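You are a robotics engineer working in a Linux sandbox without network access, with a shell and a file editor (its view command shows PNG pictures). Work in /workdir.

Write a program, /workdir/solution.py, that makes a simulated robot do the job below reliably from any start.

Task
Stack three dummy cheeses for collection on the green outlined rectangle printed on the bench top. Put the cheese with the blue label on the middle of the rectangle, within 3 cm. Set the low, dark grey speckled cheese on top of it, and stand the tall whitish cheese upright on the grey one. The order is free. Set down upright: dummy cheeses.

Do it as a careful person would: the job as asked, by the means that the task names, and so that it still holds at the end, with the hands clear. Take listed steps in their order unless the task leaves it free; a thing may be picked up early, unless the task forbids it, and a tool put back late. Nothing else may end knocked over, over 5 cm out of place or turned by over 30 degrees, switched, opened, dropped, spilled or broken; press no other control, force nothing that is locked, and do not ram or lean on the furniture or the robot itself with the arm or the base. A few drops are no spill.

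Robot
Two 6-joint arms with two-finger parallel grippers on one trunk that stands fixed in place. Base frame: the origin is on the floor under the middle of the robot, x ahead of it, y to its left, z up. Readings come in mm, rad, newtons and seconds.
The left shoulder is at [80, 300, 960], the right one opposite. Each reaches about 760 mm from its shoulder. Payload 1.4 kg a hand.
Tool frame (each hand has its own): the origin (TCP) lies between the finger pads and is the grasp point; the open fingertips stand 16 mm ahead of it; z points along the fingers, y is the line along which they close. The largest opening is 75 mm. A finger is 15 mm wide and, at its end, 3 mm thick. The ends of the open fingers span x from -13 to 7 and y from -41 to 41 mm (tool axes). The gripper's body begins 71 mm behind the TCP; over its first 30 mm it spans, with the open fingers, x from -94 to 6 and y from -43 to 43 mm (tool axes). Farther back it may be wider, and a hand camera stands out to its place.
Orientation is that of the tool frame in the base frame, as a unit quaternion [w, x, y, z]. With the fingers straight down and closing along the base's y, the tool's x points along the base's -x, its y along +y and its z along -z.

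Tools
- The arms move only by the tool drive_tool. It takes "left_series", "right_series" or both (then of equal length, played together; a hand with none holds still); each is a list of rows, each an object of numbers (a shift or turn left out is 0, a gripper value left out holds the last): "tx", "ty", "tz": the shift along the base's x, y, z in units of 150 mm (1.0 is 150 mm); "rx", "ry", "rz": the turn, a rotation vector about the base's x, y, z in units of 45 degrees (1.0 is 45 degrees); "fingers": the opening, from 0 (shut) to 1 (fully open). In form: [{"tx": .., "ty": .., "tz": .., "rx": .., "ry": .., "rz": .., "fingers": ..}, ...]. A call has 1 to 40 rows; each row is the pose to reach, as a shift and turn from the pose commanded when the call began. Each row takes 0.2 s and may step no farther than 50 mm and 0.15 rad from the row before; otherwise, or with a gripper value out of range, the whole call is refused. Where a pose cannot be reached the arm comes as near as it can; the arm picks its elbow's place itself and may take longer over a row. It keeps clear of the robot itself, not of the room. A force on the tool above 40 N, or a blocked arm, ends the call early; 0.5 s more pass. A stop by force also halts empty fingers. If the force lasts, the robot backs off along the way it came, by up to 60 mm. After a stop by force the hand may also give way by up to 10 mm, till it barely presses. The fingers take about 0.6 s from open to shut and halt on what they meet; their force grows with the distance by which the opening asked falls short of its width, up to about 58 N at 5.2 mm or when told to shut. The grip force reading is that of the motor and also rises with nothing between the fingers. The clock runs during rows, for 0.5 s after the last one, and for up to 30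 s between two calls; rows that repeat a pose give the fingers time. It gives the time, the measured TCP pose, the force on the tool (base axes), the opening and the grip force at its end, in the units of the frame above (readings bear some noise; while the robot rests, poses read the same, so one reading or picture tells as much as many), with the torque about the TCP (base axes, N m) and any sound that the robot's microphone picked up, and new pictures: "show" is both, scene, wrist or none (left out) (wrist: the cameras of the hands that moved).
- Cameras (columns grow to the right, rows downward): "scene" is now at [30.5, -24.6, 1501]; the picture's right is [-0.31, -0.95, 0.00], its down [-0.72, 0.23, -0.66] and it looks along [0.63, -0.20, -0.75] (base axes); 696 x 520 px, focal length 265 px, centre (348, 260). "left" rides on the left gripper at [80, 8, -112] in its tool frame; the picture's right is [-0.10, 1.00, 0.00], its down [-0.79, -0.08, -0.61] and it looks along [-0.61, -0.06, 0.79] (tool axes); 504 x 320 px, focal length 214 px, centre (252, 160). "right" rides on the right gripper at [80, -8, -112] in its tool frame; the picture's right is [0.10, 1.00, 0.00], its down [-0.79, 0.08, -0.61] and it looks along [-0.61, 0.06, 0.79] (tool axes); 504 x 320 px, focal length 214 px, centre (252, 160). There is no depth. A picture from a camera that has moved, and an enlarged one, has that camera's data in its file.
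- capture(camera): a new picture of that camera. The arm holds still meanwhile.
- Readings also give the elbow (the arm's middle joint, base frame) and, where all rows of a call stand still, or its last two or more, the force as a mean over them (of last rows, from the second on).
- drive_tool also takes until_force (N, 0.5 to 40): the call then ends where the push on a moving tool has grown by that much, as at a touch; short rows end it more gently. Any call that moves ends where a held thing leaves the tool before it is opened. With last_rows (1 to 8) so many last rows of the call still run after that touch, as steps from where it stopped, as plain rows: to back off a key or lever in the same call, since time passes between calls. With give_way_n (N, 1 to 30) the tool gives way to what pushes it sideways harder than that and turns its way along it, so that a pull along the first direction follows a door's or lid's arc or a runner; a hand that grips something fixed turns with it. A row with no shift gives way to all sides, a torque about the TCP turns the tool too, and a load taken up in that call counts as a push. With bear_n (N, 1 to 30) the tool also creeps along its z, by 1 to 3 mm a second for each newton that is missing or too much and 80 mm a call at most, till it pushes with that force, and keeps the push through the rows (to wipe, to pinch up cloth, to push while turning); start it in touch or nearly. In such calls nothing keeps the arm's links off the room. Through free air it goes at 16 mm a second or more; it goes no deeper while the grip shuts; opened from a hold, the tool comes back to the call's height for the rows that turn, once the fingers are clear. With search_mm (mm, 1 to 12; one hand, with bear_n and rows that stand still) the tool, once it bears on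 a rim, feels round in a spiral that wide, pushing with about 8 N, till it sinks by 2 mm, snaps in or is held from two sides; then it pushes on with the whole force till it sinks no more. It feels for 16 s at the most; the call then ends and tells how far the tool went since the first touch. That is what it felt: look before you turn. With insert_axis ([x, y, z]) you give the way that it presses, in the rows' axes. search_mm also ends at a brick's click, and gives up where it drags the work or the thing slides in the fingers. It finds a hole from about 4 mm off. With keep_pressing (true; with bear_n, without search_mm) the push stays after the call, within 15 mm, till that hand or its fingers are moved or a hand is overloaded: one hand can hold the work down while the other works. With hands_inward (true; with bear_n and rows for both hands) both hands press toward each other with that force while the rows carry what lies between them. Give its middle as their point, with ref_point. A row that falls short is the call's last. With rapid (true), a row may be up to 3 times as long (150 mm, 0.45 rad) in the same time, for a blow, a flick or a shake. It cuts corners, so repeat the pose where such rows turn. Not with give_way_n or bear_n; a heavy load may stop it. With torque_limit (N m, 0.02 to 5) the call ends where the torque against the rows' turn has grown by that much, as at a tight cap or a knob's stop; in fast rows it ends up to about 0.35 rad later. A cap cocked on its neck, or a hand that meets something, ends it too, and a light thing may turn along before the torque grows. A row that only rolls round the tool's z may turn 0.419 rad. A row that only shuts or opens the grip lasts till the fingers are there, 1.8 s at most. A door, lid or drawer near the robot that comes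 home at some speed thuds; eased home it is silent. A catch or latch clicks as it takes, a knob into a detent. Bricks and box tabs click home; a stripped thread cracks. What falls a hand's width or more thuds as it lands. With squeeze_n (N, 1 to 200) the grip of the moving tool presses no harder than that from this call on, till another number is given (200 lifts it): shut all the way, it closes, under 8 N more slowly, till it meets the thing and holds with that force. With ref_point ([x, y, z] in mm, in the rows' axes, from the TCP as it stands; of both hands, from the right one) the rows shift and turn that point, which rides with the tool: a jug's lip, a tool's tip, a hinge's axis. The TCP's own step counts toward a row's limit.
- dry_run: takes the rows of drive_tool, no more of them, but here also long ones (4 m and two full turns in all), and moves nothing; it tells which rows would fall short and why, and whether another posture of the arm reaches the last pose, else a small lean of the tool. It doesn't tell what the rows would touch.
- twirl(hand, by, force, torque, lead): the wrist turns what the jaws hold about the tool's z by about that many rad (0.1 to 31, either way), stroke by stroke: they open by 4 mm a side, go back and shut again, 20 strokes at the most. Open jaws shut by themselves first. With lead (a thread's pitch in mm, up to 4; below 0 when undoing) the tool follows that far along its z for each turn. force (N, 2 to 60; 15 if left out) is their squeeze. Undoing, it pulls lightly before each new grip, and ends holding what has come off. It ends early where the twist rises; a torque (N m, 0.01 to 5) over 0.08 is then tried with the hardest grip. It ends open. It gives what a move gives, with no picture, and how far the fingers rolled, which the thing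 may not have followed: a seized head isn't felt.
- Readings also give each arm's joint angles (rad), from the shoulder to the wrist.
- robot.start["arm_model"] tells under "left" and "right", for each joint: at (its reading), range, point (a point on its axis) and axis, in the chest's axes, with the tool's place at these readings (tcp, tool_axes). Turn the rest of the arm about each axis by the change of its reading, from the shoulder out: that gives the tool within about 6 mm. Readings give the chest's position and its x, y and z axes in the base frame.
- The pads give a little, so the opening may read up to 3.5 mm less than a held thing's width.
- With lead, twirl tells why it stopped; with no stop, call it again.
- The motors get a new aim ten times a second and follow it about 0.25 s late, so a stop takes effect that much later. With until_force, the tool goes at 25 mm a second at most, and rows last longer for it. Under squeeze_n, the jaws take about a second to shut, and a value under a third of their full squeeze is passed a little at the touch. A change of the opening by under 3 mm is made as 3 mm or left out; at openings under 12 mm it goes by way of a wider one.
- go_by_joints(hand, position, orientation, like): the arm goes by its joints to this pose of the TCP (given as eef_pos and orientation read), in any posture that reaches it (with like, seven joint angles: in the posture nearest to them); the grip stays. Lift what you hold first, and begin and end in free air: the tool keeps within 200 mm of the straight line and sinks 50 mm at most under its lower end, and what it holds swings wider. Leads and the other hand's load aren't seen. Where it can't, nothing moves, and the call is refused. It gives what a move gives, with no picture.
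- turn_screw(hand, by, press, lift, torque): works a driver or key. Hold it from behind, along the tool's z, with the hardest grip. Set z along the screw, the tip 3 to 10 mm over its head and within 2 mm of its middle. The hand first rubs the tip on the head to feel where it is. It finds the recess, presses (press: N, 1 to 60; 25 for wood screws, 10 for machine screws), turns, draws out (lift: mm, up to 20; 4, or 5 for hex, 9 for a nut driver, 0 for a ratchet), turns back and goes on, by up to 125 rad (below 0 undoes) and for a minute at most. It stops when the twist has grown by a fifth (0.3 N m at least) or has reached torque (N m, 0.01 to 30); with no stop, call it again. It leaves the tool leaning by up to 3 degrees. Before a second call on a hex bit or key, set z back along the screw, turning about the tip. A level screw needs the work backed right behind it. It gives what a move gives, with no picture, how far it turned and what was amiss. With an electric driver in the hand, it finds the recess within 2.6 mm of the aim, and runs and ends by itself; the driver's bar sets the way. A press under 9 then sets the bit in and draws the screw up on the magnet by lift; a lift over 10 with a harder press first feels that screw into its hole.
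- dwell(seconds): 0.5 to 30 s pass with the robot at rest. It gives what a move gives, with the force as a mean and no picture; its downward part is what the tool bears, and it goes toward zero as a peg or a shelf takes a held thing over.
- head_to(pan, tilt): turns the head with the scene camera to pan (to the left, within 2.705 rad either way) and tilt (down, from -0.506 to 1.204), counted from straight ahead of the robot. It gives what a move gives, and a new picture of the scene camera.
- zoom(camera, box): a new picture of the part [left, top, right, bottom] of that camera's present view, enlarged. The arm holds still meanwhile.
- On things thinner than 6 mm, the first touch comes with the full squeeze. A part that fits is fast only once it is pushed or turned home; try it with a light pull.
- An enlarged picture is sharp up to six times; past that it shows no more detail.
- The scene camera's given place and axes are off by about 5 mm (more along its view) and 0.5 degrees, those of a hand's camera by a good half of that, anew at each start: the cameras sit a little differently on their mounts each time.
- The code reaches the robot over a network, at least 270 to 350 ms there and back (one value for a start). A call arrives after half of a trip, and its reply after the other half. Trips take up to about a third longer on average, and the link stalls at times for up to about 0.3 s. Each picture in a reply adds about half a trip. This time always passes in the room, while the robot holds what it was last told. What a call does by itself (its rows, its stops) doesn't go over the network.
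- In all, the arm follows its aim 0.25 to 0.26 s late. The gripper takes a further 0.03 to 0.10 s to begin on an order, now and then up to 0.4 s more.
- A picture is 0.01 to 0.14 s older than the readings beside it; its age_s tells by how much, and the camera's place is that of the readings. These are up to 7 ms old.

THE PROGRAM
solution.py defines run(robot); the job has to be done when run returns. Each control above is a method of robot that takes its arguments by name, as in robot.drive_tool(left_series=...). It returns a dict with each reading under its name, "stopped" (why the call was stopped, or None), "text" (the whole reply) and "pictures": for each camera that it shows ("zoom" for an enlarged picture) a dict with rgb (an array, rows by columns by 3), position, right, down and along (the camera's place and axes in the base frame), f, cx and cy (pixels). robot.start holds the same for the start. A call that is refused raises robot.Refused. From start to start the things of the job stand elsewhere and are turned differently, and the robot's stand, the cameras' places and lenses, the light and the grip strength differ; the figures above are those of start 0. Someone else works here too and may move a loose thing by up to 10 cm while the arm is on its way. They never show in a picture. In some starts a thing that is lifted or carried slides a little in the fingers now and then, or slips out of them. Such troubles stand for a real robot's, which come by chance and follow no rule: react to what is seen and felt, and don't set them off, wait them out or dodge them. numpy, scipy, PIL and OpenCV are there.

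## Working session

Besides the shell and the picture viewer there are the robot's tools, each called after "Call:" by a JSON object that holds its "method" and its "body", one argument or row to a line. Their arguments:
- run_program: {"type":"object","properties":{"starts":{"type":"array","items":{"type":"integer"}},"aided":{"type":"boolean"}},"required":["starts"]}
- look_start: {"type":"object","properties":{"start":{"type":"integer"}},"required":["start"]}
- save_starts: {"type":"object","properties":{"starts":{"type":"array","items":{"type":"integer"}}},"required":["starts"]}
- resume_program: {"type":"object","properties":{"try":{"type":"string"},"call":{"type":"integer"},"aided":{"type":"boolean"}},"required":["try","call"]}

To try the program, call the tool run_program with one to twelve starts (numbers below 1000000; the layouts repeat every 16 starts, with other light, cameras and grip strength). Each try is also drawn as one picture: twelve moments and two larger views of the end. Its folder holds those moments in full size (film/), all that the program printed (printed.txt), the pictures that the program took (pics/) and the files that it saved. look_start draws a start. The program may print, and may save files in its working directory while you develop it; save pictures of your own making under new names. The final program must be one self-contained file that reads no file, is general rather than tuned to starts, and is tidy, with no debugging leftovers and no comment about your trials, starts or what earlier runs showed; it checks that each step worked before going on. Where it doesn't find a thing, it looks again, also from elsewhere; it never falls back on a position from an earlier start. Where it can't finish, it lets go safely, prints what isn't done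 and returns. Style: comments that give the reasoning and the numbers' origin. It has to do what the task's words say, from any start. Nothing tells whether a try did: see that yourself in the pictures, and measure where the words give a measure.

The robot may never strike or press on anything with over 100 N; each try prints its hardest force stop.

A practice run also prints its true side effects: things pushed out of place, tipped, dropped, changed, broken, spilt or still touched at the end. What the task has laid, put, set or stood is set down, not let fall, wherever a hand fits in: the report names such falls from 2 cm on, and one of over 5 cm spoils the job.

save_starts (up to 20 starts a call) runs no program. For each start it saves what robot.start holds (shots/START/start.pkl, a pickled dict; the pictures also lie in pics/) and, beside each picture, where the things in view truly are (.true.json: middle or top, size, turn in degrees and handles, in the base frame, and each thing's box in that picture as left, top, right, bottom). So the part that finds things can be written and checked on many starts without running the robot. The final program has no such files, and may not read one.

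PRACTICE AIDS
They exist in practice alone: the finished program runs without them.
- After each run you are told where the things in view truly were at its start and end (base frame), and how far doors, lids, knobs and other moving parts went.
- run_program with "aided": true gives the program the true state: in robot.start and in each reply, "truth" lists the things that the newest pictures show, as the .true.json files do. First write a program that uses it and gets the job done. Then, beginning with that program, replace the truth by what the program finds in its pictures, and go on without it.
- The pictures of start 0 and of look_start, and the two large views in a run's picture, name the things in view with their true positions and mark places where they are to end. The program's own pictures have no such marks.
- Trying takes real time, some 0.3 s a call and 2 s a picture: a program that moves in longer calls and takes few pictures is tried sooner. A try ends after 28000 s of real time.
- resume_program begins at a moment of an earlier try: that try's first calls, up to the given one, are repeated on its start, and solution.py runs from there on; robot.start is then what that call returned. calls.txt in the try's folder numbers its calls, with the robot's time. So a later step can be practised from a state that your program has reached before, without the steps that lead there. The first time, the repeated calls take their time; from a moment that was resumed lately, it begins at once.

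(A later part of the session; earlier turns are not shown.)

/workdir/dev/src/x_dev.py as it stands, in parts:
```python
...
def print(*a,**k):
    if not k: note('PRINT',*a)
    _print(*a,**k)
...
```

```bash
cd /workdir && sed -n '1,200p' runs/007_start23/notes.txt | sed 's/  */ /g' | awk 'NR>62 && NR<96 || NR>122' | cut -c1-190; grep SURVEY runs/007_start16/notes.txt | cut -c1-20
```

```text
71 fingers 74.9
72 to [ 550.4 -137.5 1050.1] off [ 7.8 -0.3 -3.1] trim [ 3.7 -2.3 -0.1] z 1047.0 F [9.8, 3.2, 4.7] 74.9
73 to [ 460. -300. 1088.9] off [ 2.9 0.7 -0.5] trim [0. 0. 0.] z 1088.4 F [0.3, 1.4, -1.6] 74.9
77 SURVEY 16 grey [ 9.2 3.9 53. ] q0.57 err[ 0.3 -0.2 0. ] t0| blue [ 5. 3.3 18. ] q0.56 err[0. 0.2 0. ] t0| tall [-22.3 277. 29. ] q0.55 err[-0.1 1.1 0. ] t0|
77 MOVE tall left [590.8 163. 953.9] [-14.5 50. ] [572.3 65.8 953.9] [-24.6 50. ] reach [74.8 62.9]
78 to [ 516.6 182.2 1018.2] off [-1. 1.1 5.9] trim [0. 0. 0.] z 1024.1 F [0.3, 0.3, 1.5] 74.9
79 sight tall q0.50 vs guess [-0.6 -6.3 -6.2] vs true [-1. -5.3 -6.2] vs tcp [ 77. -7.6 -82.4] tilt 0
80 to [534.2 171.1 994.5] off [-1.3 1.6 5.7] trim [0. 0. 0.] z 1000.3 F [-2.0, 1.2, 0.4] 74.9
81 to [554.6 165.8 976.8] off [-3.3 -0.3 -4.3] trim [ 1.1 -1.3 -4.6] z 972.6 F [-5.7, 1.5, -1.5] 74.9
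82 sight tall q0.49 vs guess [ 0.2 -0.7 1.4] vs true [-1.4 -5.9 -4.6] vs tcp [ 38. -0.3 -29.3] tilt 0
83 to [567.3 161.9 967.3] off [-0.4 0.1 -1.5] trim [ 3.7 -1. -1.1] z 965.8 F [-10.0, 3.7, -2.7] 74.9
84 to [579.2 158.8 957. ] off [-0.1 -0.2 1.2] trim [ 4. -1.2 0.1] z 958.2 F [-2.2, 1.9, 0.3] 74.9
85 to [588.1 156.5 949.3] off [ 0.1 -0.5 -1. ] trim [ 4.1 -1. -0.9] z 948.3 F [-1.3, 2.0, 0.7] 74.9
86 fingers 48.6
87 to [591.3 155.8 966.8] off [-0.3 -0.4 -5.7] trim [ 4. -0.6 0. ] z 961.1 F [-12.0, 3.7, -3.9] 48.6
88 to [591.3 155.8 966.8] off [ 0.7 -0.1 0.4] trim [ 4.2 -0.3 4.6] z 967.2 F [-6.7, 1.7, -2.0] 48.6
89 to [572.3 65.8 966.8] off [0.3 1.2 0.5] trim [3.7 0.5 4.2] z 967.3 F [-9.2, 4.0, -4.0] 48.6
90 sight tall q0.63 vs guess [-1. -1.4 -0.1] vs true [ 2.6 -5.2 -2.7] vs tcp [-1. -1.4 -6.1] tilt 1
91 to [573.6 66.8 963. ] off [-0.3 0.4 3.2] trim [3.7 0.5 4.2] z 966.3 F [-2.1, 0.9, 0.2] 48.6
92 sight tall q0.60 vs guess [-0.2 0.6 -0.2] vs true [ 2.9 -4. -2. ] vs tcp [-0.9 -0.8 -6.3] tilt 1
93 to [573.4 66.2 958.2] off [0.8 0.3 3.8] trim [3.9 0.1 1.7] z 962.1 F [0.4, 0.7, 0.8] 48.6
93 touch_down [573.4 66.2 954.2]
94 to [573.6 66.2 958.3] off [ 0.2 -0.1 0.3] trim [ 3.3 -0.1 -1.4] z 958.6 F [0.1, 0.6, 1.2] 48.6
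95 to [573.4 66.3 955.3] off [-0.5 -0.1 -0.3] trim [ 3.3 -0.1 -1.4] z 955.0 F [2.6, -0.2, 1.4] 48.6
96 to [573.7 66.2 952.3] off [0.3 0.1 1. ] trim [ 3.3 -0.1 -1.4] z 953.3 F [-0.1, 0.6, 1.2] 48.6
97 to [573.4 66.2 949.3] off [1.8 0.3 2.5] trim [ 3.3 -0.1 -1.4] z 951.8 F [2.8, -0.2, 1.7] 48.6
98 to [572.3 66.5 946.3] off [5. 0.4 5.4] trim [ 3.3 -0.1 -1.4] z 951.7 F [5.3, -1.7, 2.1] 48.6
99 to [570.3 67.4 943.3] off [8.2 0. 8. ] trim [ 3.3 -0.1 -1.4] z 951.3 F [4.6, -1.8, 3.5] 48.6
100 to [570.3 67.4 948.3] off [8.4 0.6 3.1] trim [ 3.3 -0.1 -1.4] z 951.4 F [2.2, -1.0, 1.3] 48.6
100 touched [ 5. 0.3 -2.9]
101 fingers 74.6
102 to [ 500.6 99.2 1012.6] off [ 7.3 0.5 -2.6] trim [ 3.3 -0.1 -1.4] z 1010.0 F [7.5, -2.6, 1.8] 74.6
103 to [ 460. 300. 1088.9] off [ 1.8 -1.4 -4.3] trim [0. 0. 0.] z 1084.7 F [-1.9, -0.9, -3.3] 74.6
129 to [ 625.2 -113.1 1027.2] off [ 1.8 -1.3 6.7] trim [ 1.4 -1.8 13.3] z 1033.9 F [13.1, 4.5, 5.3] 48.1
130 to [ 625.2 -113.1 1032.2] off [-0.3 -1.3 1.1] trim [ 1.5 -1.8 13.3] z 1033.3 F [-5.7, -1.4, -4.4] 48.1
130 touched [-0.7 -0.4 2.9]
131 fingers 74.9
132 to [ 548.6 -139. 1090.9] off [ 5.5 -0.4 10.4] trim [ 1.4 -1.8 13.3] z 1101.3 F [6.8, 2.0, 4.6] 74.9
133 to [ 460. -300. 1088.9] off [ 2.3 1.6 -2. ] trim [0. 0. 0.] z 1086.9 F [0.7, 0.6, -1.3] 74.9
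135 SURVEY 25 tall [10.8 2.4 99. ] q0.53 err[ 1.8 -0.6 0. ] t0| grey [ 9. 3.8 53. ] q0.50 err[-0. -0.2 0. ] t0| blue [ 5. 3.3 18. ] q0.53 err[-0. 0.3 0. ] t0|
24 SURVEY 7 blue [ 2
49 SURVEY 11 blue [ 
78 SURVEY 15 grey [ 
111 SURVEY 20 tall [
```

View /workdir/runs/007_start23/film.png

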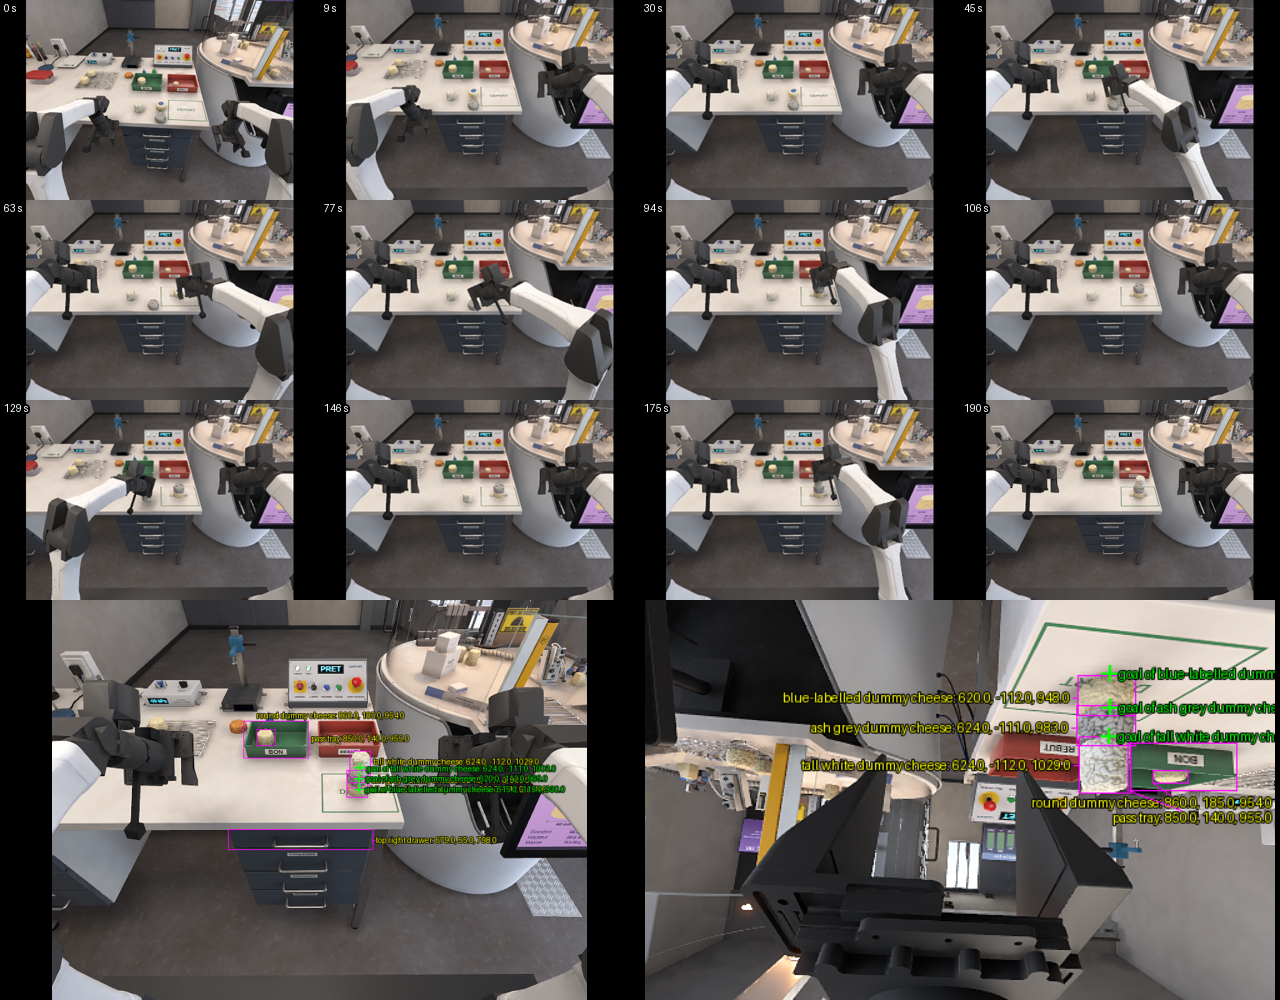

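Call:
{"method": "run_program", "body": {
  "starts": [1,2,4,5,6,8,14,15,19,25,27,29],
  "aided": true
}}

```text
start 1: the program ran to its end; ended at 221 s after 163 calls; force stops 0; side effects: none; picture: runs/008_start1/film.png
truly, at the start (base frame, mm): blue-labelled dummy cheese middle [575.0, -26.0, 948.0], turned -42.0 degrees; green pick-up mark top [615.0, -115.0, 930.0], turned -90.0 degrees; ash grey dummy cheese middle [545.0, 60.0, 947.0], turned -90.0 degrees; tall white dummy cheese middle [579.0, 165.0, 959.0], turned -109.0 degrees; top right drawer middle [679.0, 55.0, 798.0], slid to 0.0 (shut 0.0, open 380.0); second right drawer middle [679.0, 55.0, 649.0], slid to 0.0 (shut 0.0, open 380.0)
truly, at the end (base frame, mm): blue-labelled dummy cheese middle [615.0, -112.0, 948.0], turned -82.0 degrees; green pick-up mark top [615.0, -115.0, 930.0], turned -90.0 degrees; ash grey dummy cheese middle [618.0, -110.0, 983.0], turned -108.0 degrees; tall white dummy cheese middle [617.0, -111.0, 1029.0], turned -138.0 degrees; round dummy cheese middle [860.0, 185.0, 954.0], turned -90.0 degrees; top right drawer middle [679.0, 55.0, 798.0], slid to 0.0 (shut 0.0, open 380.0)
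truly, parts that move: top right drawer slides from 0 (shut) to 380 (open) mm: 0 at the start, 0 to 0 on the way, 0 at the end; second right drawer slides from 0 (shut) to 380 (open) mm: 0 at the start, 0 to 0 on the way, 0 at the end

start 2: the program ran to its end; ended at 152 s after 109 calls; force stops 0; side effects: none; picture: runs/008_start2/film.png
truly, at the start (base frame, mm): blue-labelled dummy cheese middle [598.0, -17.0, 948.0], turned -167.0 degrees; green pick-up mark top [565.0, -165.0, 930.0], turned -90.0 degrees; ash grey dummy cheese middle [483.0, 4.0, 947.0], turned -45.0 degrees; tall white dummy cheese middle [537.0, 108.0, 959.0], turned -57.0 degrees; top right drawer middle [629.0, 5.0, 798.0], slid to 0.0 (shut 0.0, open 380.0)
truly, at the end (base frame, mm): blue-labelled dummy cheese middle [569.0, -164.0, 948.0], turned -180.0 degrees; green pick-up mark top [565.0, -165.0, 930.0], turned -90.0 degrees; ash grey dummy cheese middle [574.0, -163.0, 983.0], turned -66.0 degrees; tall white dummy cheese middle [575.0, -162.0, 1029.0], turned -83.0 degrees; reject tray middle [800.0, -150.0, 955.0], turned -90.0 degrees; undersized dummy cheese middle [800.0, -110.0, 947.0], turned -90.0 degrees; round dummy cheese middle [810.0, 135.0, 954.0], turned -90.0 degrees; pass tray middle [800.0, 90.0, 955.0], turned -90.0 degrees; wire rack middle [835.0, 470.0, 936.0], turned -89.0 degrees
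truly, parts that move: top right drawer slides from 0 (shut) to 380 (open) mm: 0 at the start, 0 to 0 on the way, 0 at the end; second right drawer slides from 0 (shut) to 380 (open) mm: 0 at the start, 0 to 0 on the way, 0 at the end

start 4: the program ran to its end; ended at 262 s after 181 calls; force stops 0; side effects: none; picture: runs/008_start4/film.png
truly, at the start (base frame, mm): blue-labelled dummy cheese middle [579.0, 113.0, 948.0], turned 90.0 degrees; green pick-up mark top [565.0, -65.0, 930.0], turned -90.0 degrees; ash grey dummy cheese middle [495.0, 110.0, 947.0], turned -90.0 degrees; tall white dummy cheese middle [528.0, 223.0, 959.0], turned -161.0 degrees; top right drawer middle [629.0, 105.0, 798.0], slid to 0.0 (shut 0.0, open 380.0); second right drawer middle [629.0, 105.0, 649.0], slid to 0.0 (shut 0.0, open 380.0)
truly, at the end (base frame, mm): blue-labelled dummy cheese middle [568.0, -68.0, 948.0], turned 73.0 degrees; green pick-up mark top [565.0, -65.0, 930.0], turned -90.0 degrees; ash grey dummy cheese middle [572.0, -68.0, 983.0], turned -108.0 degrees; tall white dummy cheese middle [573.0, -68.0, 1029.0], turned 170.0 degrees; round dummy cheese middle [810.0, 235.0, 954.0], turned -90.0 degrees; pass tray middle [800.0, 190.0, 955.0], turned -90.0 degrees; top right drawer middle [629.0, 105.0, 798.0], slid to 0.0 (shut 0.0, open 380.0); reject tray middle [800.0, -50.0, 955.0], turned -90.0 degrees
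truly, parts that move: top right drawer slides from 0 (shut) to 380 (open) mm: 0 at the start, 0 to 0 on the way, 0 at the end; second right drawer slides from 0 (shut) to 380 (open) mm: 0 at the start, 0 to 0 on the way, 0 at the end
Looking again, because the right hand did not rise far enough.

start 5: the program ran to its end; ended at 204 s after 143 calls; force stops 0; side effects: none; picture: runs/008_start5/film.png
truly, at the start (base frame, mm): blue-labelled dummy cheese middle [600.0, 69.0, 948.0], turned -90.0 degrees; green pick-up mark top [565.0, -65.0, 930.0], turned -90.0 degrees; ash grey dummy cheese middle [479.0, 78.0, 947.0], turned -75.0 degrees; tall white dummy cheese middle [550.0, 190.0, 959.0], turned -90.0 degrees; top right drawer middle [629.0, 105.0, 798.0], slid to 0.0 (shut 0.0, open 380.0); second right drawer middle [629.0, 105.0, 649.0], slid to 0.0 (shut 0.0, open 380.0)
truly, at the end (base frame, mm): blue-labelled dummy cheese middle [565.0, -60.0, 948.0], turned -83.0 degrees; green pick-up mark top [565.0, -65.0, 930.0], turned -90.0 degrees; ash grey dummy cheese middle [566.0, -62.0, 983.0], turned -92.0 degrees; tall white dummy cheese middle [562.0, -63.0, 1029.0], turned -117.0 degrees; round dummy cheese middle [810.0, 235.0, 954.0], turned -90.0 degrees; pass tray middle [800.0, 190.0, 955.0], turned -90.0 degrees; top right drawer middle [629.0, 105.0, 798.0], slid to 0.0 (shut 0.0, open 380.0); reject tray middle [800.0, -50.0, 955.0], turned -90.0 degrees
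truly, parts that move: top right drawer slides from 0 (shut) to 380 (open) mm: 0 at the start, 0 to 0 on the way, 0 at the end; second right drawer slides from 0 (shut) to 380 (open) mm: 0 at the start, 0 to 0 on the way, 0 at the end

start 6: the program ran to its end; ended at 165 s after 116 calls; force stops 0; side effects: none; picture: runs/008_start6/film.png
truly, at the start (base frame, mm): blue-labelled dummy cheese middle [511.0, -110.0, 948.0], turned 13.0 degrees; green pick-up mark top [565.0, -165.0, 930.0], turned -90.0 degrees; ash grey dummy cheese middle [532.0, 0.0, 947.0], turned -18.0 degrees; tall white dummy cheese middle [550.0, 90.0, 959.0], turned -90.0 degrees; top right drawer middle [629.0, 5.0, 798.0], slid to 0.0 (shut 0.0, open 380.0)
truly, at the end (base frame, mm): blue-labelled dummy cheese middle [569.0, -163.0, 948.0], turned 18.0 degrees; green pick-up mark top [565.0, -165.0, 930.0], turned -90.0 degrees; ash grey dummy cheese middle [572.0, -163.0, 983.0], turned -36.0 degrees; tall white dummy cheese middle [575.0, -163.0, 1029.0], turned -114.0 degrees; reject tray middle [800.0, -150.0, 955.0], turned -90.0 degrees; undersized dummy cheese middle [800.0, -110.0, 947.0], turned -90.0 degrees; round dummy cheese middle [810.0, 135.0, 954.0], turned -90.0 degrees; pass tray middle [800.0, 90.0, 955.0], turned -90.0 degrees; wire rack middle [835.0, 470.0, 936.0], turned -89.0 degrees; top right drawer middle [629.0, 5.0, 798.0], slid to 0.0 (shut 0.0, open 380.0)
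truly, parts that move: top right drawer slides from 0 (shut) to 380 (open) mm: 0 at the start, 0 to 0 on the way, 0 at the end; second right drawer slides from 0 (shut) to 380 (open) mm: 0 at the start, 0 to 0 on the way, 0 at the end
Looking again, because the blue-labelled cheese is not where it was.

start 8: the program ran to its end; ended at 213 s after 138 calls; force stops 0; side effects: none; picture: runs/008_start8/film.png
truly, at the start (base frame, mm): blue-labelled dummy cheese middle [576.0, 68.0, 948.0], turned 101.0 degrees; green pick-up mark top [565.0, -65.0, 930.0], turned -90.0 degrees; ash grey dummy cheese middle [495.0, 110.0, 947.0], turned -90.0 degrees; tall white dummy cheese middle [521.0, 216.0, 959.0], turned -144.0 degrees; top right drawer middle [629.0, 105.0, 798.0], slid to 0.0 (shut 0.0, open 380.0); second right drawer middle [629.0, 105.0, 649.0], slid to 0.0 (shut 0.0, open 380.0)
truly, at the end (base frame, mm): blue-labelled dummy cheese middle [562.0, -59.0, 948.0], turned 70.0 degrees; green pick-up mark top [565.0, -65.0, 930.0], turned -90.0 degrees; ash grey dummy cheese middle [561.0, -57.0, 983.0], turned -108.0 degrees; tall white dummy cheese middle [561.0, -58.0, 1029.0], turned -168.0 degrees; round dummy cheese middle [810.0, 235.0, 954.0], turned -90.0 degrees; pass tray middle [800.0, 190.0, 955.0], turned -90.0 degrees; top right drawer middle [629.0, 105.0, 798.0], slid to 0.0 (shut 0.0, open 380.0)
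truly, parts that move: top right drawer slides from 0 (shut) to 380 (open) mm: 0 at the start, 0 to 0 on the way, 0 at the end; second right drawer slides from 0 (shut) to 380 (open) mm: 0 at the start, 0 to 0 on the way, 0 at the end

start 14: the program ran to its end; ended at 198 s after 133 calls; force stops 0; side effects: none; picture: runs/008_start14/film.png
truly, at the start (base frame, mm): blue-labelled dummy cheese middle [538.0, -76.0, 948.0], turned -159.0 degrees; green pick-up mark top [424.0, -163.0, 930.0], turned -135.0 degrees; ash grey dummy cheese middle [472.0, 4.0, 947.0], turned 63.0 degrees; tall white dummy cheese middle [594.0, 28.0, 959.0], turned -135.0 degrees; reject tray middle [601.0, -318.0, 955.0], turned -135.0 degrees; undersized dummy cheese middle [629.0, -290.0, 947.0], turned -135.0 degrees; top right drawer middle [590.0, -88.0, 798.0], slid to 0.0 (shut 0.0, open 380.0)
truly, at the end (base frame, mm): blue-labelled dummy cheese middle [427.0, -160.0, 948.0], turned -172.0 degrees; green pick-up mark top [424.0, -163.0, 930.0], turned -135.0 degrees; ash grey dummy cheese middle [429.0, -159.0, 983.0], turned 34.0 degrees; tall white dummy cheese middle [429.0, -156.0, 1029.0], turned -159.0 degrees; reject tray middle [601.0, -318.0, 955.0], turned -135.0 degrees; undersized dummy cheese middle [629.0, -290.0, 947.0], turned -135.0 degrees; pass tray middle [771.0, -149.0, 955.0], turned -135.0 degrees; top right drawer middle [590.0, -88.0, 798.0], slid to 0.0 (shut 0.0, open 380.0); round dummy cheese middle [810.0, -124.0, 954.0], turned -135.0 degrees; emergency stop middle [772.0, -567.0, 1023.0], slid to 0.0 (shut 0.0, open 7.0); scan button middle [826.0, -522.0, 1000.0], slid to -0.0 (shut 0.0, open 4.0)
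truly, parts that move: top right drawer slides from 0 (shut) to 380 (open) mm: 0 at the start, 0 to 0 on the way, 0 at the end; emergency stop slides from 0 (shut) to 7 (open) mm: 0 at the start, 0 to 0 on the way, 0 at the end; scan button slides from 0 (shut) to 4 (open) mm: -0 at the start, -0 to -0 on the way, -0 at the end; second right drawer slides from 0 (shut) to 380 (open) mm: 0 at the start, 0 to 0 on the way, 0 at the end; third right drawer slides from 0 (shut) to 380 (open) mm: 0 at the start, 0 to 0 on the way, 0 at the end
Looking again, because the right hand ended 22 mm from its goal (stopped in row 4 (right hand): the held thing left the tool; the commanded pose is now the measured one).

start 15: the program ran to its end; ended at 190 s after 134 calls; force stops 0; side effects: none; picture: runs/008_start15/film.png
truly, at the start (base frame, mm): blue-labelled dummy cheese middle [544.0, -27.0, 948.0], turned -6.0 degrees; green pick-up mark top [615.0, -115.0, 930.0], turned -90.0 degrees; ash grey dummy cheese middle [533.0, 60.0, 947.0], turned -90.0 degrees; tall white dummy cheese middle [588.0, 140.0, 959.0], turned -90.0 degrees; top right drawer middle [679.0, 55.0, 798.0], slid to 0.0 (shut 0.0, open 380.0); second right drawer middle [679.0, 55.0, 649.0], slid to 0.0 (shut 0.0, open 380.0)
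truly, at the end (base frame, mm): blue-labelled dummy cheese middle [618.0, -112.0, 948.0], turned -47.0 degrees; green pick-up mark top [615.0, -115.0, 930.0], turned -90.0 degrees; ash grey dummy cheese middle [623.0, -110.0, 983.0], turned -107.0 degrees; tall white dummy cheese middle [622.0, -111.0, 1029.0], turned -114.0 degrees; round dummy cheese middle [848.0, 185.0, 954.0], turned -90.0 degrees; pass tray middle [838.0, 140.0, 955.0], turned -90.0 degrees; top right drawer middle [679.0, 55.0, 798.0], slid to 0.0 (shut 0.0, open 380.0)
truly, parts that move: top right drawer slides from 0 (shut) to 380 (open) mm: 0 at the start, 0 to 0 on the way, 0 at the end; second right drawer slides from 0 (shut) to 380 (open) mm: 0 at the start, 0 to 0 on the way, 0 at the end

start 19: the program ran to its end; ended at 157 s after 113 calls; force stops 0; side effects: none; picture: runs/008_start19/film.png
truly, at the start (base frame, mm): blue-labelled dummy cheese middle [577.0, -30.0, 948.0], turned -161.0 degrees; green pick-up mark top [565.0, -165.0, 930.0], turned -90.0 degrees; ash grey dummy cheese middle [484.0, -20.0, 947.0], turned 163.0 degrees; tall white dummy cheese middle [534.0, 106.0, 959.0], turned -69.0 degrees; top right drawer middle [629.0, 5.0, 798.0], slid to 0.0 (shut 0.0, open 380.0)
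truly, at the end (base frame, mm): blue-labelled dummy cheese middle [566.0, -168.0, 948.0], turned -164.0 degrees; green pick-up mark top [565.0, -165.0, 930.0], turned -90.0 degrees; ash grey dummy cheese middle [573.0, -166.0, 983.0], turned 145.0 degrees; tall white dummy cheese middle [572.0, -165.0, 1029.0], turned -91.0 degrees; reject tray middle [800.0, -150.0, 955.0], turned -90.0 degrees; undersized dummy cheese middle [800.0, -110.0, 947.0], turned -90.0 degrees; round dummy cheese middle [810.0, 135.0, 954.0], turned -90.0 degrees; pass tray middle [800.0, 90.0, 955.0], turned -90.0 degrees; wire rack middle [835.0, 470.0, 936.0], turned -89.0 degrees
truly, parts that move: top right drawer slides from 0 (shut) to 380 (open) mm: 0 at the start, 0 to 0 on the way, 0 at the end; second right drawer slides from 0 (shut) to 380 (open) mm: 0 at the start, 0 to 0 on the way, 0 at the end

start 25: the program ran to its end; ended at 159 s after 113 calls; force stops 0; side effects: none; picture: runs/008_start25/film.png
truly, at the start (base frame, mm): blue-labelled dummy cheese middle [557.0, -49.0, 948.0], turned -180.0 degrees; green pick-up mark top [565.0, -165.0, 930.0], turned -90.0 degrees; ash grey dummy cheese middle [476.0, -28.0, 947.0], turned 79.0 degrees; tall white dummy cheese middle [550.0, 90.0, 959.0], turned -90.0 degrees; top right drawer middle [629.0, 5.0, 798.0], slid to 0.0 (shut 0.0, open 380.0)
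truly, at the end (base frame, mm): blue-labelled dummy cheese middle [567.0, -165.0, 948.0], turned -174.0 degrees; green pick-up mark top [565.0, -165.0, 930.0], turned -90.0 degrees; ash grey dummy cheese middle [570.0, -164.0, 983.0], turned 62.0 degrees; tall white dummy cheese middle [570.0, -163.0, 1029.0], turned -113.0 degrees; reject tray middle [800.0, -150.0, 955.0], turned -90.0 degrees; round dummy cheese middle [810.0, 135.0, 954.0], turned -90.0 degrees; undersized dummy cheese middle [800.0, -110.0, 947.0], turned -90.0 degrees; pass tray middle [800.0, 90.0, 955.0], turned -90.0 degrees; wire rack middle [835.0, 470.0, 936.0], turned -89.0 degrees; top right drawer middle [629.0, 5.0, 798.0], slid to 0.0 (shut 0.0, open 380.0)
truly, parts that move: top right drawer slides from 0 (shut) to 380 (open) mm: 0 at the start, 0 to 0 on the way, 0 at the end; second right drawer slides from 0 (shut) to 380 (open) mm: 0 at the start, 0 to 0 on the way, 0 at the end

start 27: the program ran to its end; ended at 208 s after 140 calls; force stops 0; side effects: none; picture: runs/008_start27/film.png
truly, at the start (base frame, mm): blue-labelled dummy cheese middle [580.0, 40.0, 948.0], turned -90.0 degrees; green pick-up mark top [565.0, -115.0, 930.0], turned -90.0 degrees; ash grey dummy cheese middle [487.0, 35.0, 947.0], turned 119.0 degrees; tall white dummy cheese middle [530.0, 161.0, 959.0], turned 116.0 degrees; top right drawer middle [629.0, 55.0, 798.0], slid to 0.0 (shut 0.0, open 380.0)
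truly, at the end (base frame, mm): blue-labelled dummy cheese middle [569.0, -113.0, 948.0], turned -102.0 degrees; green pick-up mark top [565.0, -115.0, 930.0], turned -90.0 degrees; ash grey dummy cheese middle [572.0, -112.0, 983.0], turned 102.0 degrees; tall white dummy cheese middle [571.0, -112.0, 1029.0], turned 89.0 degrees; round dummy cheese middle [810.0, 185.0, 954.0], turned -90.0 degrees; pass tray middle [800.0, 140.0, 955.0], turned -90.0 degrees; top right drawer middle [629.0, 55.0, 798.0], slid to 0.0 (shut 0.0, open 380.0); reject tray middle [800.0, -100.0, 955.0], turned -90.0 degrees; undersized dummy cheese middle [800.0, -60.0, 947.0], turned -90.0 degrees
truly, parts that move: top right drawer slides from 0 (shut) to 380 (open) mm: 0 at the start, 0 to 0 on the way, 0 at the end; second right drawer slides from 0 (shut) to 380 (open) mm: 0 at the start, 0 to 0 on the way, 0 at the end; third right drawer slides from 0 (shut) to 380 (open) mm: 0 at the start, 0 to 0 on the way, 0 at the end

start 29: the program ran to its end; ended at 201 s after 146 calls; force stops 0; side effects: none; picture: runs/008_start29/film.png
truly, at the start (base frame, mm): blue-labelled dummy cheese middle [561.0, -35.0, 948.0], turned -79.0 degrees; green pick-up mark top [565.0, -165.0, 930.0], turned -90.0 degrees; ash grey dummy cheese middle [479.0, 18.0, 947.0], turned 95.0 degrees; tall white dummy cheese middle [550.0, 106.0, 959.0], turned -115.0 degrees; top right drawer middle [629.0, 5.0, 798.0], slid to 0.0 (shut 0.0, open 380.0)
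truly, at the end (base frame, mm): blue-labelled dummy cheese middle [568.0, -164.0, 948.0], turned -97.0 degrees; green pick-up mark top [565.0, -165.0, 930.0], turned -90.0 degrees; ash grey dummy cheese middle [573.0, -163.0, 983.0], turned 73.0 degrees; tall white dummy cheese middle [574.0, -164.0, 1029.0], turned -142.0 degrees; reject tray middle [800.0, -150.0, 955.0], turned -90.0 degrees; round dummy cheese middle [810.0, 135.0, 954.0], turned -90.0 degrees; undersized dummy cheese middle [800.0, -110.0, 947.0], turned -90.0 degrees; pass tray middle [800.0, 90.0, 955.0], turned -90.0 degrees; wire rack middle [835.0, 470.0, 936.0], turned -89.0 degrees
truly, parts that move: top right drawer slides from 0 (shut) to 380 (open) mm: 0 at the start, 0 to 0 on the way, 0 at the end; second right drawer slides from 0 (shut) to 380 (open) mm: 0 at the start, 0 to 0 on the way, 0 at the end
Looking again, because the blue-labelled cheese is not where it was.
```

```bash
cd /workdir && cat > dev/sum.sh <<'E'
#!/bin/sh
for d in "$@"; do echo "== $d"; grep -h "SURVEY\|MOVE\|PRINT\|STOP\|False" $d/notes.txt | sed 's/  */ /g; s/\[ /[/g; s/ \]/]/g; s/ err\[[^]]*\]//g; s/ t0//g' | cut -c1-170; done
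E
chmod +x dev/sum.sh; dev/sum.sh runs/008_start1 runs/008_start29; echo; grep -B9 -A12 PRINT runs/008_start4/notes.txt | sed 's/  */ /g' | cut -c1-150; echo;  grep -B8 -A5 PRINT runs/008_start14/notes.txt | sed 's/  */ /g' | cut -c1-220
```

```text
== runs/008_start1
24 SURVEY 8 blue [-40.2 89.6 18.] q0.55| grey [-69.5 176. 17.] q0.51| tall [-35.1 281. 29.] q0.50|
24 MOVE blue right [579.9 -23.5 954.] [58. 46.] [620.1 -113.1 954.] [18.5 46.] reach [33.8 58.1]
50 SURVEY 13 blue [-0.3 3.7 18.] q0.53| grey [-69.8 175.8 17.] q0.50| tall [-35.6 280.9 29.] q0.47|
50 MOVE grey right [550.3 62.6 954.] [36.5 46.] [619.8 -109.5 990.] [18.8 46.] reach [39.8 41.4]
82 SURVEY 18 grey [3.1 5.5 53.] q0.47| blue [-0.3 3.7 18.] q0.48| tall [-35.1 281. 29.] q0.51|
82 MOVE tall left [585. 167.9 967.] [-14.1 44.] [580.6 67. 967.] [-24.1 44.] reach [69.8 44.5]
109 SURVEY 22 grey [3.1 5.5 53.] q0.47| blue [-0.3 3.7 18.] q0.49| tall [-33.7 182.1 29.] q0.55|
109 MOVE tall left [586.4 68.9 967.] [-23.7 52.] [560.5 47. 967.] [-26.8 52.] reach [74.1 86.9]
135 SURVEY 26 grey [3.2 5.5 53.] q0.49| blue [0.2 3.7 18.] q0.46| tall [-60.7 165.4 29.] q0.47|
135 MOVE tall right [559.4 52.3 967.] [35.2 52.] [623.3 -107.6 1037.] [18.9 52.] reach [57.9 39.5]
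163 SURVEY 31 tall [4.1 4.2 99.] q0.59| grey [3.5 5.1 53.] q0.46| blue [-0.1 3.8 18.] q0.45|
== runs/008_start29
24 SURVEY 8 blue [-4. 130.6 18.] q0.52| grey [-86.5 183.4 17.] q0.44| tall [-15.6 271.8 29.] q0.52|
24 MOVE blue right [567.7 -38.7 949.7] [-2.8 46.] [571.8 -169.3 949.7] [14.3 46.] reach [37.9 95.2]
26 PRINT Looking again, because the blue-labelled cheese is not where it was.
33 SURVEY 12 blue [-77.4 85.2 18.] q0.58| grey [-86.4 183.3 17.] q0.48| tall [-15.6 271.9 29.] q0.48|
33 MOVE blue right [494.4 -84. 949.7] [36.4 44.] [571.8 -169.3 949.7] [14.3 44.] reach [122.1 86.7]
61 SURVEY 17 blue [2.5 1.7 18.] q0.47| grey [-86.4 183.4 17.] q0.46| tall [-15.6 271.9 29.] q0.51|
61 MOVE grey right [485.4 14.1 949.7] [36.4 46.] [574.3 -167.5 985.7] [14.4 46.] reach [93.5 75.4]
92 SURVEY 21 grey [7.9 1.9 53.] q0.61| blue [3.1 1.6 18.] q0.39| tall [-15.6 271.8 29.] q0.52|
92 MOVE tall left [556.1 102.6 962.7] [-21.7 36.] [551.5 70.7 962.7] [-25. 36.] reach [69.9 62.4]
116 SURVEY 25 grey [7.9 1.8 53.] q0.61| blue [3.1 1.5 18.] q0.39| tall [-23.5 237.7 29.] q0.53|
116 MOVE tall right [548.3 68.4 962.7] [37. 52.] [579.7 -167.4 1032.7] [14.3 52.] reach [37.9 70.9]
146 SURVEY 30 tall [10.4 0.6 99.] q0.61| grey [8.2 1.8 53.] q0.58| blue [3. 1.6 18.] q0.41|

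134 to [520.8 117.1 981.7] off [-3.4 -0.6 6.8] trim [ 2.9 -0.5 10.9] z 988.5 F [-5.9, -5.8, -1.8] 48.3
135 to [521. 117.3 978.7] off [-1.9 -0.7 10.5] trim [ 2.9 -0.5 10.9] z 989.2 F [-0.8, -2.0, 0.5] 48.3
136 to [520.2 116.8 975.7] off [-0.8 -0.9 9.6] trim [ 2.9 -0.5 10.9] z 985.3 F [4.7, 4.0, 2.1] 48.3
137 to [519.4 116.2 972.7] off [-0.8 -1.3 3.1] trim [ 2.9 -0.5 10.9] z 975.8 F [3.0, 3.5, 1.8] 48.3
138 to [518.9 116.2 969.7] off [ 0.4 -1.5 3. ] trim [ 2.9 -0.5 10.9] z 972.7 F [4.4, 3.5, 0.4] 48.3
139 to [518.1 115.8 966.7] off [ 3.4 -1.3 5.7] trim [ 2.9 -0.5 10.9] z 972.4 F [5.9, 5.2, 2.3] 48.3
140 to [516.5 114.4 963.7] off [ 5.2 -1.6 9.6] trim [ 2.9 -0.5 10.9] z 973.3 F [9.8, 9.4, 2.3] 48.3
141 to [516.5 114.4 968.7] off [ 4.2 -1.5 3.7] trim [ 2.9 -0.5 10.9] z 972.4 F [-2.3, -2.0, -3.3] 48.3
141 touched [ 2.3 -0.1 0.7]
141 PRINT Looking again, because the right hand did not rise far enough.
142 fingers 75.0
143 to [ 457.8 61.8 1030.3] off [ 7. -2. 7.3] trim [ 2.9 -0.5 10.9] z 1037.6 F [8.3, 7.4, 2.7] 75.0
144 to [ 460. -300. 1101.3] off [ 0.1 -0.1 -2. ] trim [0. 0. 0.] z 1099.3 F [1.3, 0.3, -1.1] 75.0
147 SURVEY 28 grey [ 7.6 -2.8 53. ] q0.59 err[0.5 0.2 0. ] t0| blue [ 3.9 -2.6 18. ] q0.46 err[0.9 0.4 0. ] t0| tall [-40.6 181.8 29. ] q0.46 err[-0. 
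147 MOVE tall right [519.4 113.8 966.3] [42. 52.] [ 567.6 -70.8 1036.3] [24.3 52. ] reach [37.5 58.6]
148 to [ 460.9 61.1 1027.9] off [-4.3 -3.1 2. ] trim [0. 0. 0.] z 1029.8 F [-0.7, -0.5, -0.5] 75.0
149 sight tall q0.56 vs guess [0.8 2.5 4. ] vs true [1.4 3.2 4. ] vs tcp [ 83.9 6.8 -65.5] tilt 0
150 to [ 476. 78.1 1014.9] off [-2.4 -2.9 3.7] trim [0. 0. 0.] z 1018.6 F [-6.8, -6.5, -3.6] 75.0
151 to [492.1 92.6 998. ] off [-2.3 -0.9 0.1] trim [ 1.9 2.4 -3. ] z 998.0 F [-3.8, -5.2, -1.2] 75.0
152 sight tall q0.44 vs guess [-2.7 -0. 2.4] vs true [-1.2 3.2 6.3] vs tcp [ 35. 1.3 -31.4] tilt 0
153 to [500.8 100.5 989.6] off [1.7 0.6 1.1] trim [ 3.7 3.1 -3. ] z 990.7 F [-6.0, -6.5, -3.4] 75.0
154 to [510.2 108.9 979.8] off [-0.6 0.4 -1.5] trim [ 2.4 2.6 -3.9] z 978.3 F [-7.5, -7.7, -1.6] 75.0

63 to [474.6 10.1 951.3] off [ 0. -0.2 -0.2] trim [4.9 0.3 0.1] z 951.2 F [-5.4, -2.7, -1.5] 74.4
64 fingers 57.8
65 to [476.8 11.7 969.4] off [ 1.6 0.2 -2.1] trim [4.9 0.5 0.2] z 967.3 F [-4.4, -2.5, -2.7] 57.8
66 to [459.1 -58.1 969.4] off [-1. 2.3 -5.3] trim [3.5 0.7 1.9] z 964.1 F [5.0, 4.6, 1.3] 57.8
67 to [ 458. -62.8 1005.4] off [ 1.5 2.2 -11. ] trim [3.5 0.8 1.9] z 994.4 F [-2.3, -0.5, -4.7] 57.8
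68 to [ 458. -62.8 1005.4] off [ 0.1 0.5 -2.2] trim [ 2.3 -1. 10.7] z 1003.2 F [-0.2, 0.9, -2.9] 57.8
69 STOP t: 102.0 | left_eef_pos: [456.4, 295.5, 1101.2] | left_orientation: [0.383, -0.007, 0.924, 0.003] | left_ft_force: [-0.2, 0.4, 1.5] | left_wrist_torque: [-0.02, 0.04, -0.01] | left_opening: 74.9 | left_gripper_fo
69 to [ 434.4 -156. 1005.4] off [14.1 11. 12.8] trim [0. 0. 0.] z 1018.2 F [-1.4, 1.1, -2.1] 35.5
69 PRINT Looking again, because the right hand ended 22 mm from its goal (stopped in row 4 (right hand): the held thing left the tool; the commanded pose is now the measured one).
70 fingers 74.9
71 to [ 377.1 -167.9 1088. ] off [ 1. 0.5 -4.3] trim [0. 0. 0.] z 1083.8 F [0.4, 0.4, -3.5] 74.9
72 to [ 460. -300. 1093.1] off [-1.7 -0.1 0.1] trim [0. 0. 0.] z 1093.3 F [-4.5, 0.8, -3.2] 74.9
77 SURVEY 17 blue [ 3.4 2.4 18. ] q0.51 err[ 0.3 -0.6 0. ] t0| grey [34.6 61.1 17. ] q0.42 err[0.4 0.2 0. ] t0| tall [170.4 190.6 29. ] q0.50 err[-0.3 0.1 0. ] t0|
77 MOVE grey right [465.4 -97.2 945.1] [56.6 40. ] [ 434.2 -155.9 981.1] [21.1 40. ] reach [115.8 159.4]
```

```bash
cd /workdir && for s in 19 2; do awk '/MOVE grey/{f=1} /MOVE tall/{f=0} f' runs/008_start$s/notes.txt | awk '/fingers 5/{g=1} /fingers 6/{g=1} g' | sed 's/  */ /g' | cut -c1-150 | tail -n +7; done
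```

```text
64 to [ 571.5 -175.4 1002.3] off [-1.6 0.8 11.2] trim [ 2.6 -0.6 15.2] z 1013.5 F [-7.3, -1.8, -3.4] 58.1
65 sight grey q0.50 vs guess [-1.8 -0.4 0.6] vs true [0.4 1.5 5.3] vs tcp [-1.8 -0.4 -4.4] tilt 1
65 sight blue q0.51 vs guess [0.1 2.8 3. ] vs true [0.5 2.7 3. ] vs tcp [ 1.7 2. -69.8] tilt 0
66 to [ 572.3 -171.9 992. ] off [-1. -0.4 17.1] trim [ 2.6 -0.6 15.2] z 1009.1 F [-2.7, -0.6, 0.1] 58.1
67 to [ 572.3 -171.9 992. ] off [-0.8 -0.4 2.6] trim [ 3.4 -0.2 1.6] z 994.6 F [0.1, -0.4, 0.9] 58.1
68 sight grey q0.39 vs guess [-1.4 0.4 -1.3] vs true [-0.8 4.7 4. ] vs tcp [-2.6 0.1 -5.8] tilt 1
68 sight blue q0.48 vs guess [-0.8 2.3 0.1] vs true [0.1 5.1 2.8] vs tcp [ -1.1 2.4 -51. ] tilt 0
69 to [ 572.3 -169.9 988.4] off [-0.8 -1.7 2.7] trim [ 4.1 0.1 -0.5] z 991.0 F [0.2, -1.0, 0.9] 58.1
69 touch_down [ 572.3 -169.9 984.4]
70 to [ 572.2 -170.3 987.5] off [ 1.1 -0.1 0.2] trim [ 4.7 1.4 -2.7] z 987.7 F [0.9, -1.3, 2.5] 58.1
71 to [ 571.6 -170.2 984.5] off [ 2.9 -0.4 1.3] trim [ 4.7 1.4 -2.7] z 985.8 F [1.0, 0.0, 1.5] 58.1
72 to [ 570.2 -170.2 981.5] off [ 7.5 -0.4 5. ] trim [ 4.7 1.4 -2.7] z 986.5 F [7.9, 2.2, 5.8] 58.1
73 to [ 570.2 -170.2 986.5] off [ 7.5 -0.1 0.1] trim [ 4.7 1.4 -2.7] z 986.6 F [-2.1, -0.8, -3.0] 58.1
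73 touched [5.4 0.1 2.3]
74 fingers 74.9
75 to [ 500.3 -187.3 1056. ] off [ 8.1 0.2 -2.4] trim [ 4.7 1.4 -2.7] z 1053.5 F [4.4, 0.8, 2.5] 74.9
76 to [ 460. -300. 1092.8] off [ 2.5 1.3 -5.7] trim [0. 0. 0.] z 1087.1 F [1.4, 0.7, -1.4] 74.9
80 SURVEY 18 grey [ 7.9 -1.7 53. ] q0.63 err[ 0.9 -0.7 0. ] t0| blue [ 0.7 -2.8 18. ] q0.51 err[-0.2 0.2 0. ] t0| tall [-29.4 272.5 29. ] q0.51 err[-0
65 sight grey q0.35 vs guess [-4.1 -0.3 0.6] vs true [-0.9 1.2 5.8] vs tcp [-4.1 -0.3 -4.4] tilt 1
65 sight blue q0.50 vs guess [-1.2 1.6 2.7] vs true [-1.5 1.3 2.7] vs tcp [ 0.9 1.4 -73.5] tilt 0
66 to [ 566.1 -163.1 1001.4] off [-1.3 -0.6 17.8] trim [ 1.6 -0.2 15.5] z 1019.2 F [0.9, 0.0, 1.6] 57.9
67 to [ 566.1 -163.1 1001.4] off [-0.3 -0.8 3.2] trim [2.6 0.2 1.3] z 1004.6 F [1.0, -0.2, 2.2] 57.9
68 sight grey q0.44 vs guess [-0.4 0.5 -1.2] vs true [-0. 2.8 4.2] vs tcp [-3.1 0.2 -5.9] tilt 1
68 sight blue q0.40 vs guess [0.7 1.4 0.3] vs true [-0.1 2.8 2.6] vs tcp [ -1.7 1.9 -51.6] tilt 0
69 to [ 566.7 -162. 998.1] off [-0.2 -0.9 0.8] trim [ 2.9 0.9 -1.3] z 998.9 F [0.0, -0.1, 2.3] 57.9
69 touch_down [ 566.7 -162. 994.1]
70 to [ 566.8 -162.2 995.8] off [ 0.4 -0.3 0.9] trim [ 3. 1.6 -2. ] z 996.6 F [0.3, 0.5, 1.1] 57.9
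71 to [ 566.5 -162. 992.8] off [3.3 0.2 3.4] trim [ 3. 1.6 -2. ] z 996.1 F [4.4, 1.0, 4.1] 57.9
72 to [ 564.7 -162.6 989.8] off [7.1 0.3 6.1] trim [ 3. 1.6 -2. ] z 995.8 F [4.5, 1.2, 3.9] 57.9
73 to [ 564.7 -162.6 994.8] off [7.1 0.4 1.1] trim [ 3. 1.6 -2. ] z 995.8 F [-1.3, -0.7, -0.1] 57.9
73 touched [5. 0.3 1.7]
74 fingers 74.9
75 to [ 495.2 -181.2 1064.2] off [ 6.5 1. -4. ] trim [ 3. 1.6 -2. ] z 1060.2 F [3.9, 0.0, 0.4] 74.9
76 to [ 460. -300. 1102.5] off [ 2. 1.1 -6.5] trim [0. 0. 0.] z 1096.0 F [0.5, 1.2, -1.2] 74.9
80 SURVEY 18 grey [ 9.5 1.5 53. ] q0.59 err[ 0.5 -0.4 0. ] t0| blue [ 3.6 1.3 18. ] q0.44 err[-0.4 0.3 0. ] t0| tall [-26.2 274.1 29. ] q0.54 err[-0.6
```

```bash
cd /workdir && grep -B22 PRINT runs/008_start4/notes.txt | head -13 | sed 's/  */ /g' | cut -c1-130; python3 - <<'E'
import glob,re,numpy as np
np.set_printoptions(suppress=True,precision=2)
num=lambda s:[float(x) for x in s.split()]
S={};T=[]
for f in glob.glob('/workdir/runs/00[78]*/notes.txt'):
    st=0
    for l in open(f):
        if 'MOVE' in l: st=0; kind=l.split()[2]
        m=re.search(r'sight (\w+) q([\d.]+) vs guess \[(.*?)\] vs true \[(.*?)\] vs tcp \[(.*?)\]',l)
        if m:
            own=m[1]==kind; st+=own
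            S.setdefault((st,own),[]).append([float(m[2])]+num(m[3])+num(m[5]))
        m=re.search(r'touched \[(.*?)\]',l)
        if m: T.append(num(m[1]))
for k in sorted(S):
    a=np.array(S[k]); print(k,len(a),'q',np.sort(a[:,0])[:4],'|shift| top',np.sort(np.linalg.norm(a[:,1:4],axis=1))[-4:],'mean',a[:,1:4].mean(0),'sd',a[:,1:4].std(0))
T=np.array(T); print(T.mean(0),T.std(0),T.min(0),T.max(0))
E
```

```text
122 to [536.7 46.8 993.6] off [ 1. 3.5 -16.8] trim [4.1 2.1 3.1] z 976.8 F [5.8, 4.4, -1.3] 48.3
123 to [536.7 46.8 993.6] off [ 0.6 1.1 -4.2] trim [ 3.3 -0.7 16. ] z 989.4 F [-0.3, 0.6, -4.1] 48.3
124 to [536.7 46.8 993.6] off [ 0.6 0.4 -3.8] trim [ 2.8 -1.6 16. ] z 989.8 F [0.5, 0.4, -2.3] 48.3
125 to [536.7 46.8 993.6] off [ 0.6 0.2 -3.7] trim [ 2.4 -1.9 16. ] z 989.9 F [0.2, 1.4, -2.7] 48.3
126 to [ 537.9 42.3 1057.7] off [-1.1 -1.3 13. ] trim [ 2.4 -1.9 16. ] z 1070.7 F [-0.9, -0.7, -0.9] 48.3
127 to [ 537.9 42.3 1057.7] off [ 0.7 -0.7 -12.2] trim [ 3.3 -0.8 5.6] z 1045.5 F [7.1, 6.1, 3.5] 48.3
128 to [ 537.9 42.3 1057.7] off [ 0.2 -0.5 13.3] trim [ 2.7 -0.3 15.4] z 1071.0 F [-2.4, -1.8, -2.5] 48.3
129 to [ 537.9 42.3 1057.7] off [ 0.5 -0.1 -15.2] trim [2.5 0.1 4.7] z 1042.5 F [1.7, 1.6, -1.7] 48.3
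130 to [538.4 42.5 987.7] off [-0.7 0. 4.1] trim [ 2.2 0.2 16. ] z 991.8 F [10.4, 7.9, 2.3] 48.3
131 to [538.4 42.5 987.7] off [-0.3 0.5 2.3] trim [ 2.7 0.2 12.7] z 990.0 F [4.8, 3.8, 1.2] 48.3
132 to [518.9 114.7 987.7] off [-3. -0.3 6.6] trim [ 2.9 -0.5 10.9] z 994.3 F [-10.4, -9.9, -6.0] 48.3
132 touch_down [518.9 114.7 971.7]
133 to [520.1 116. 984.7] off [-3.9 -0.7 6.7] trim [ 2.9 -0.5 10.9] z 991.4 F [-6.7, -6.2, -3.6] 48.3
(1, True) 55 q [0.12 0.15 0.31 0.34] |shift| top [11.06 11.4  12.01 12.83] mean [0.76 0.91 2.45] sd [2.57 3.44 3.29]
(2, True) 53 q [0.28 0.31 0.35 0.38] |shift| top [4.04 4.2  5.81 6.48] mean [-0.82 -0.08  0.84] sd [1.42 1.05 0.86]
(3, False) 28 q [0.34 0.36 0.41 0.42] |shift| top [6.81 6.9  7.28 8.98] mean [ 0.45 -0.73  3.05] sd [1.25 2.28 2.2 ]
(3, True) 51 q [0.27 0.29 0.3  0.31] |shift| top [ 7.83  9.24  9.28 14.01] mean [-1.89 -0.29 -0.65] sd [2.45 0.69 3.13]
(4, False) 28 q [0.38 0.4  0.41 0.43] |shift| top [2.45 2.76 2.89 3.1 ] mean [-0.21  0.36  0.32] sd [0.69 1.2  0.58]
(4, True) 51 q [0.3  0.31 0.38 0.39] |shift| top [ 3.84  6.81  7.12 10.38] mean [-0.73  0.33 -0.46] sd [1.46 0.54 1.98]
[ 2.   -0.05  2.31] [2.37 0.45 1.81] [-5.  -0.9 -2.9] [6.7 0.9 6.5]
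```

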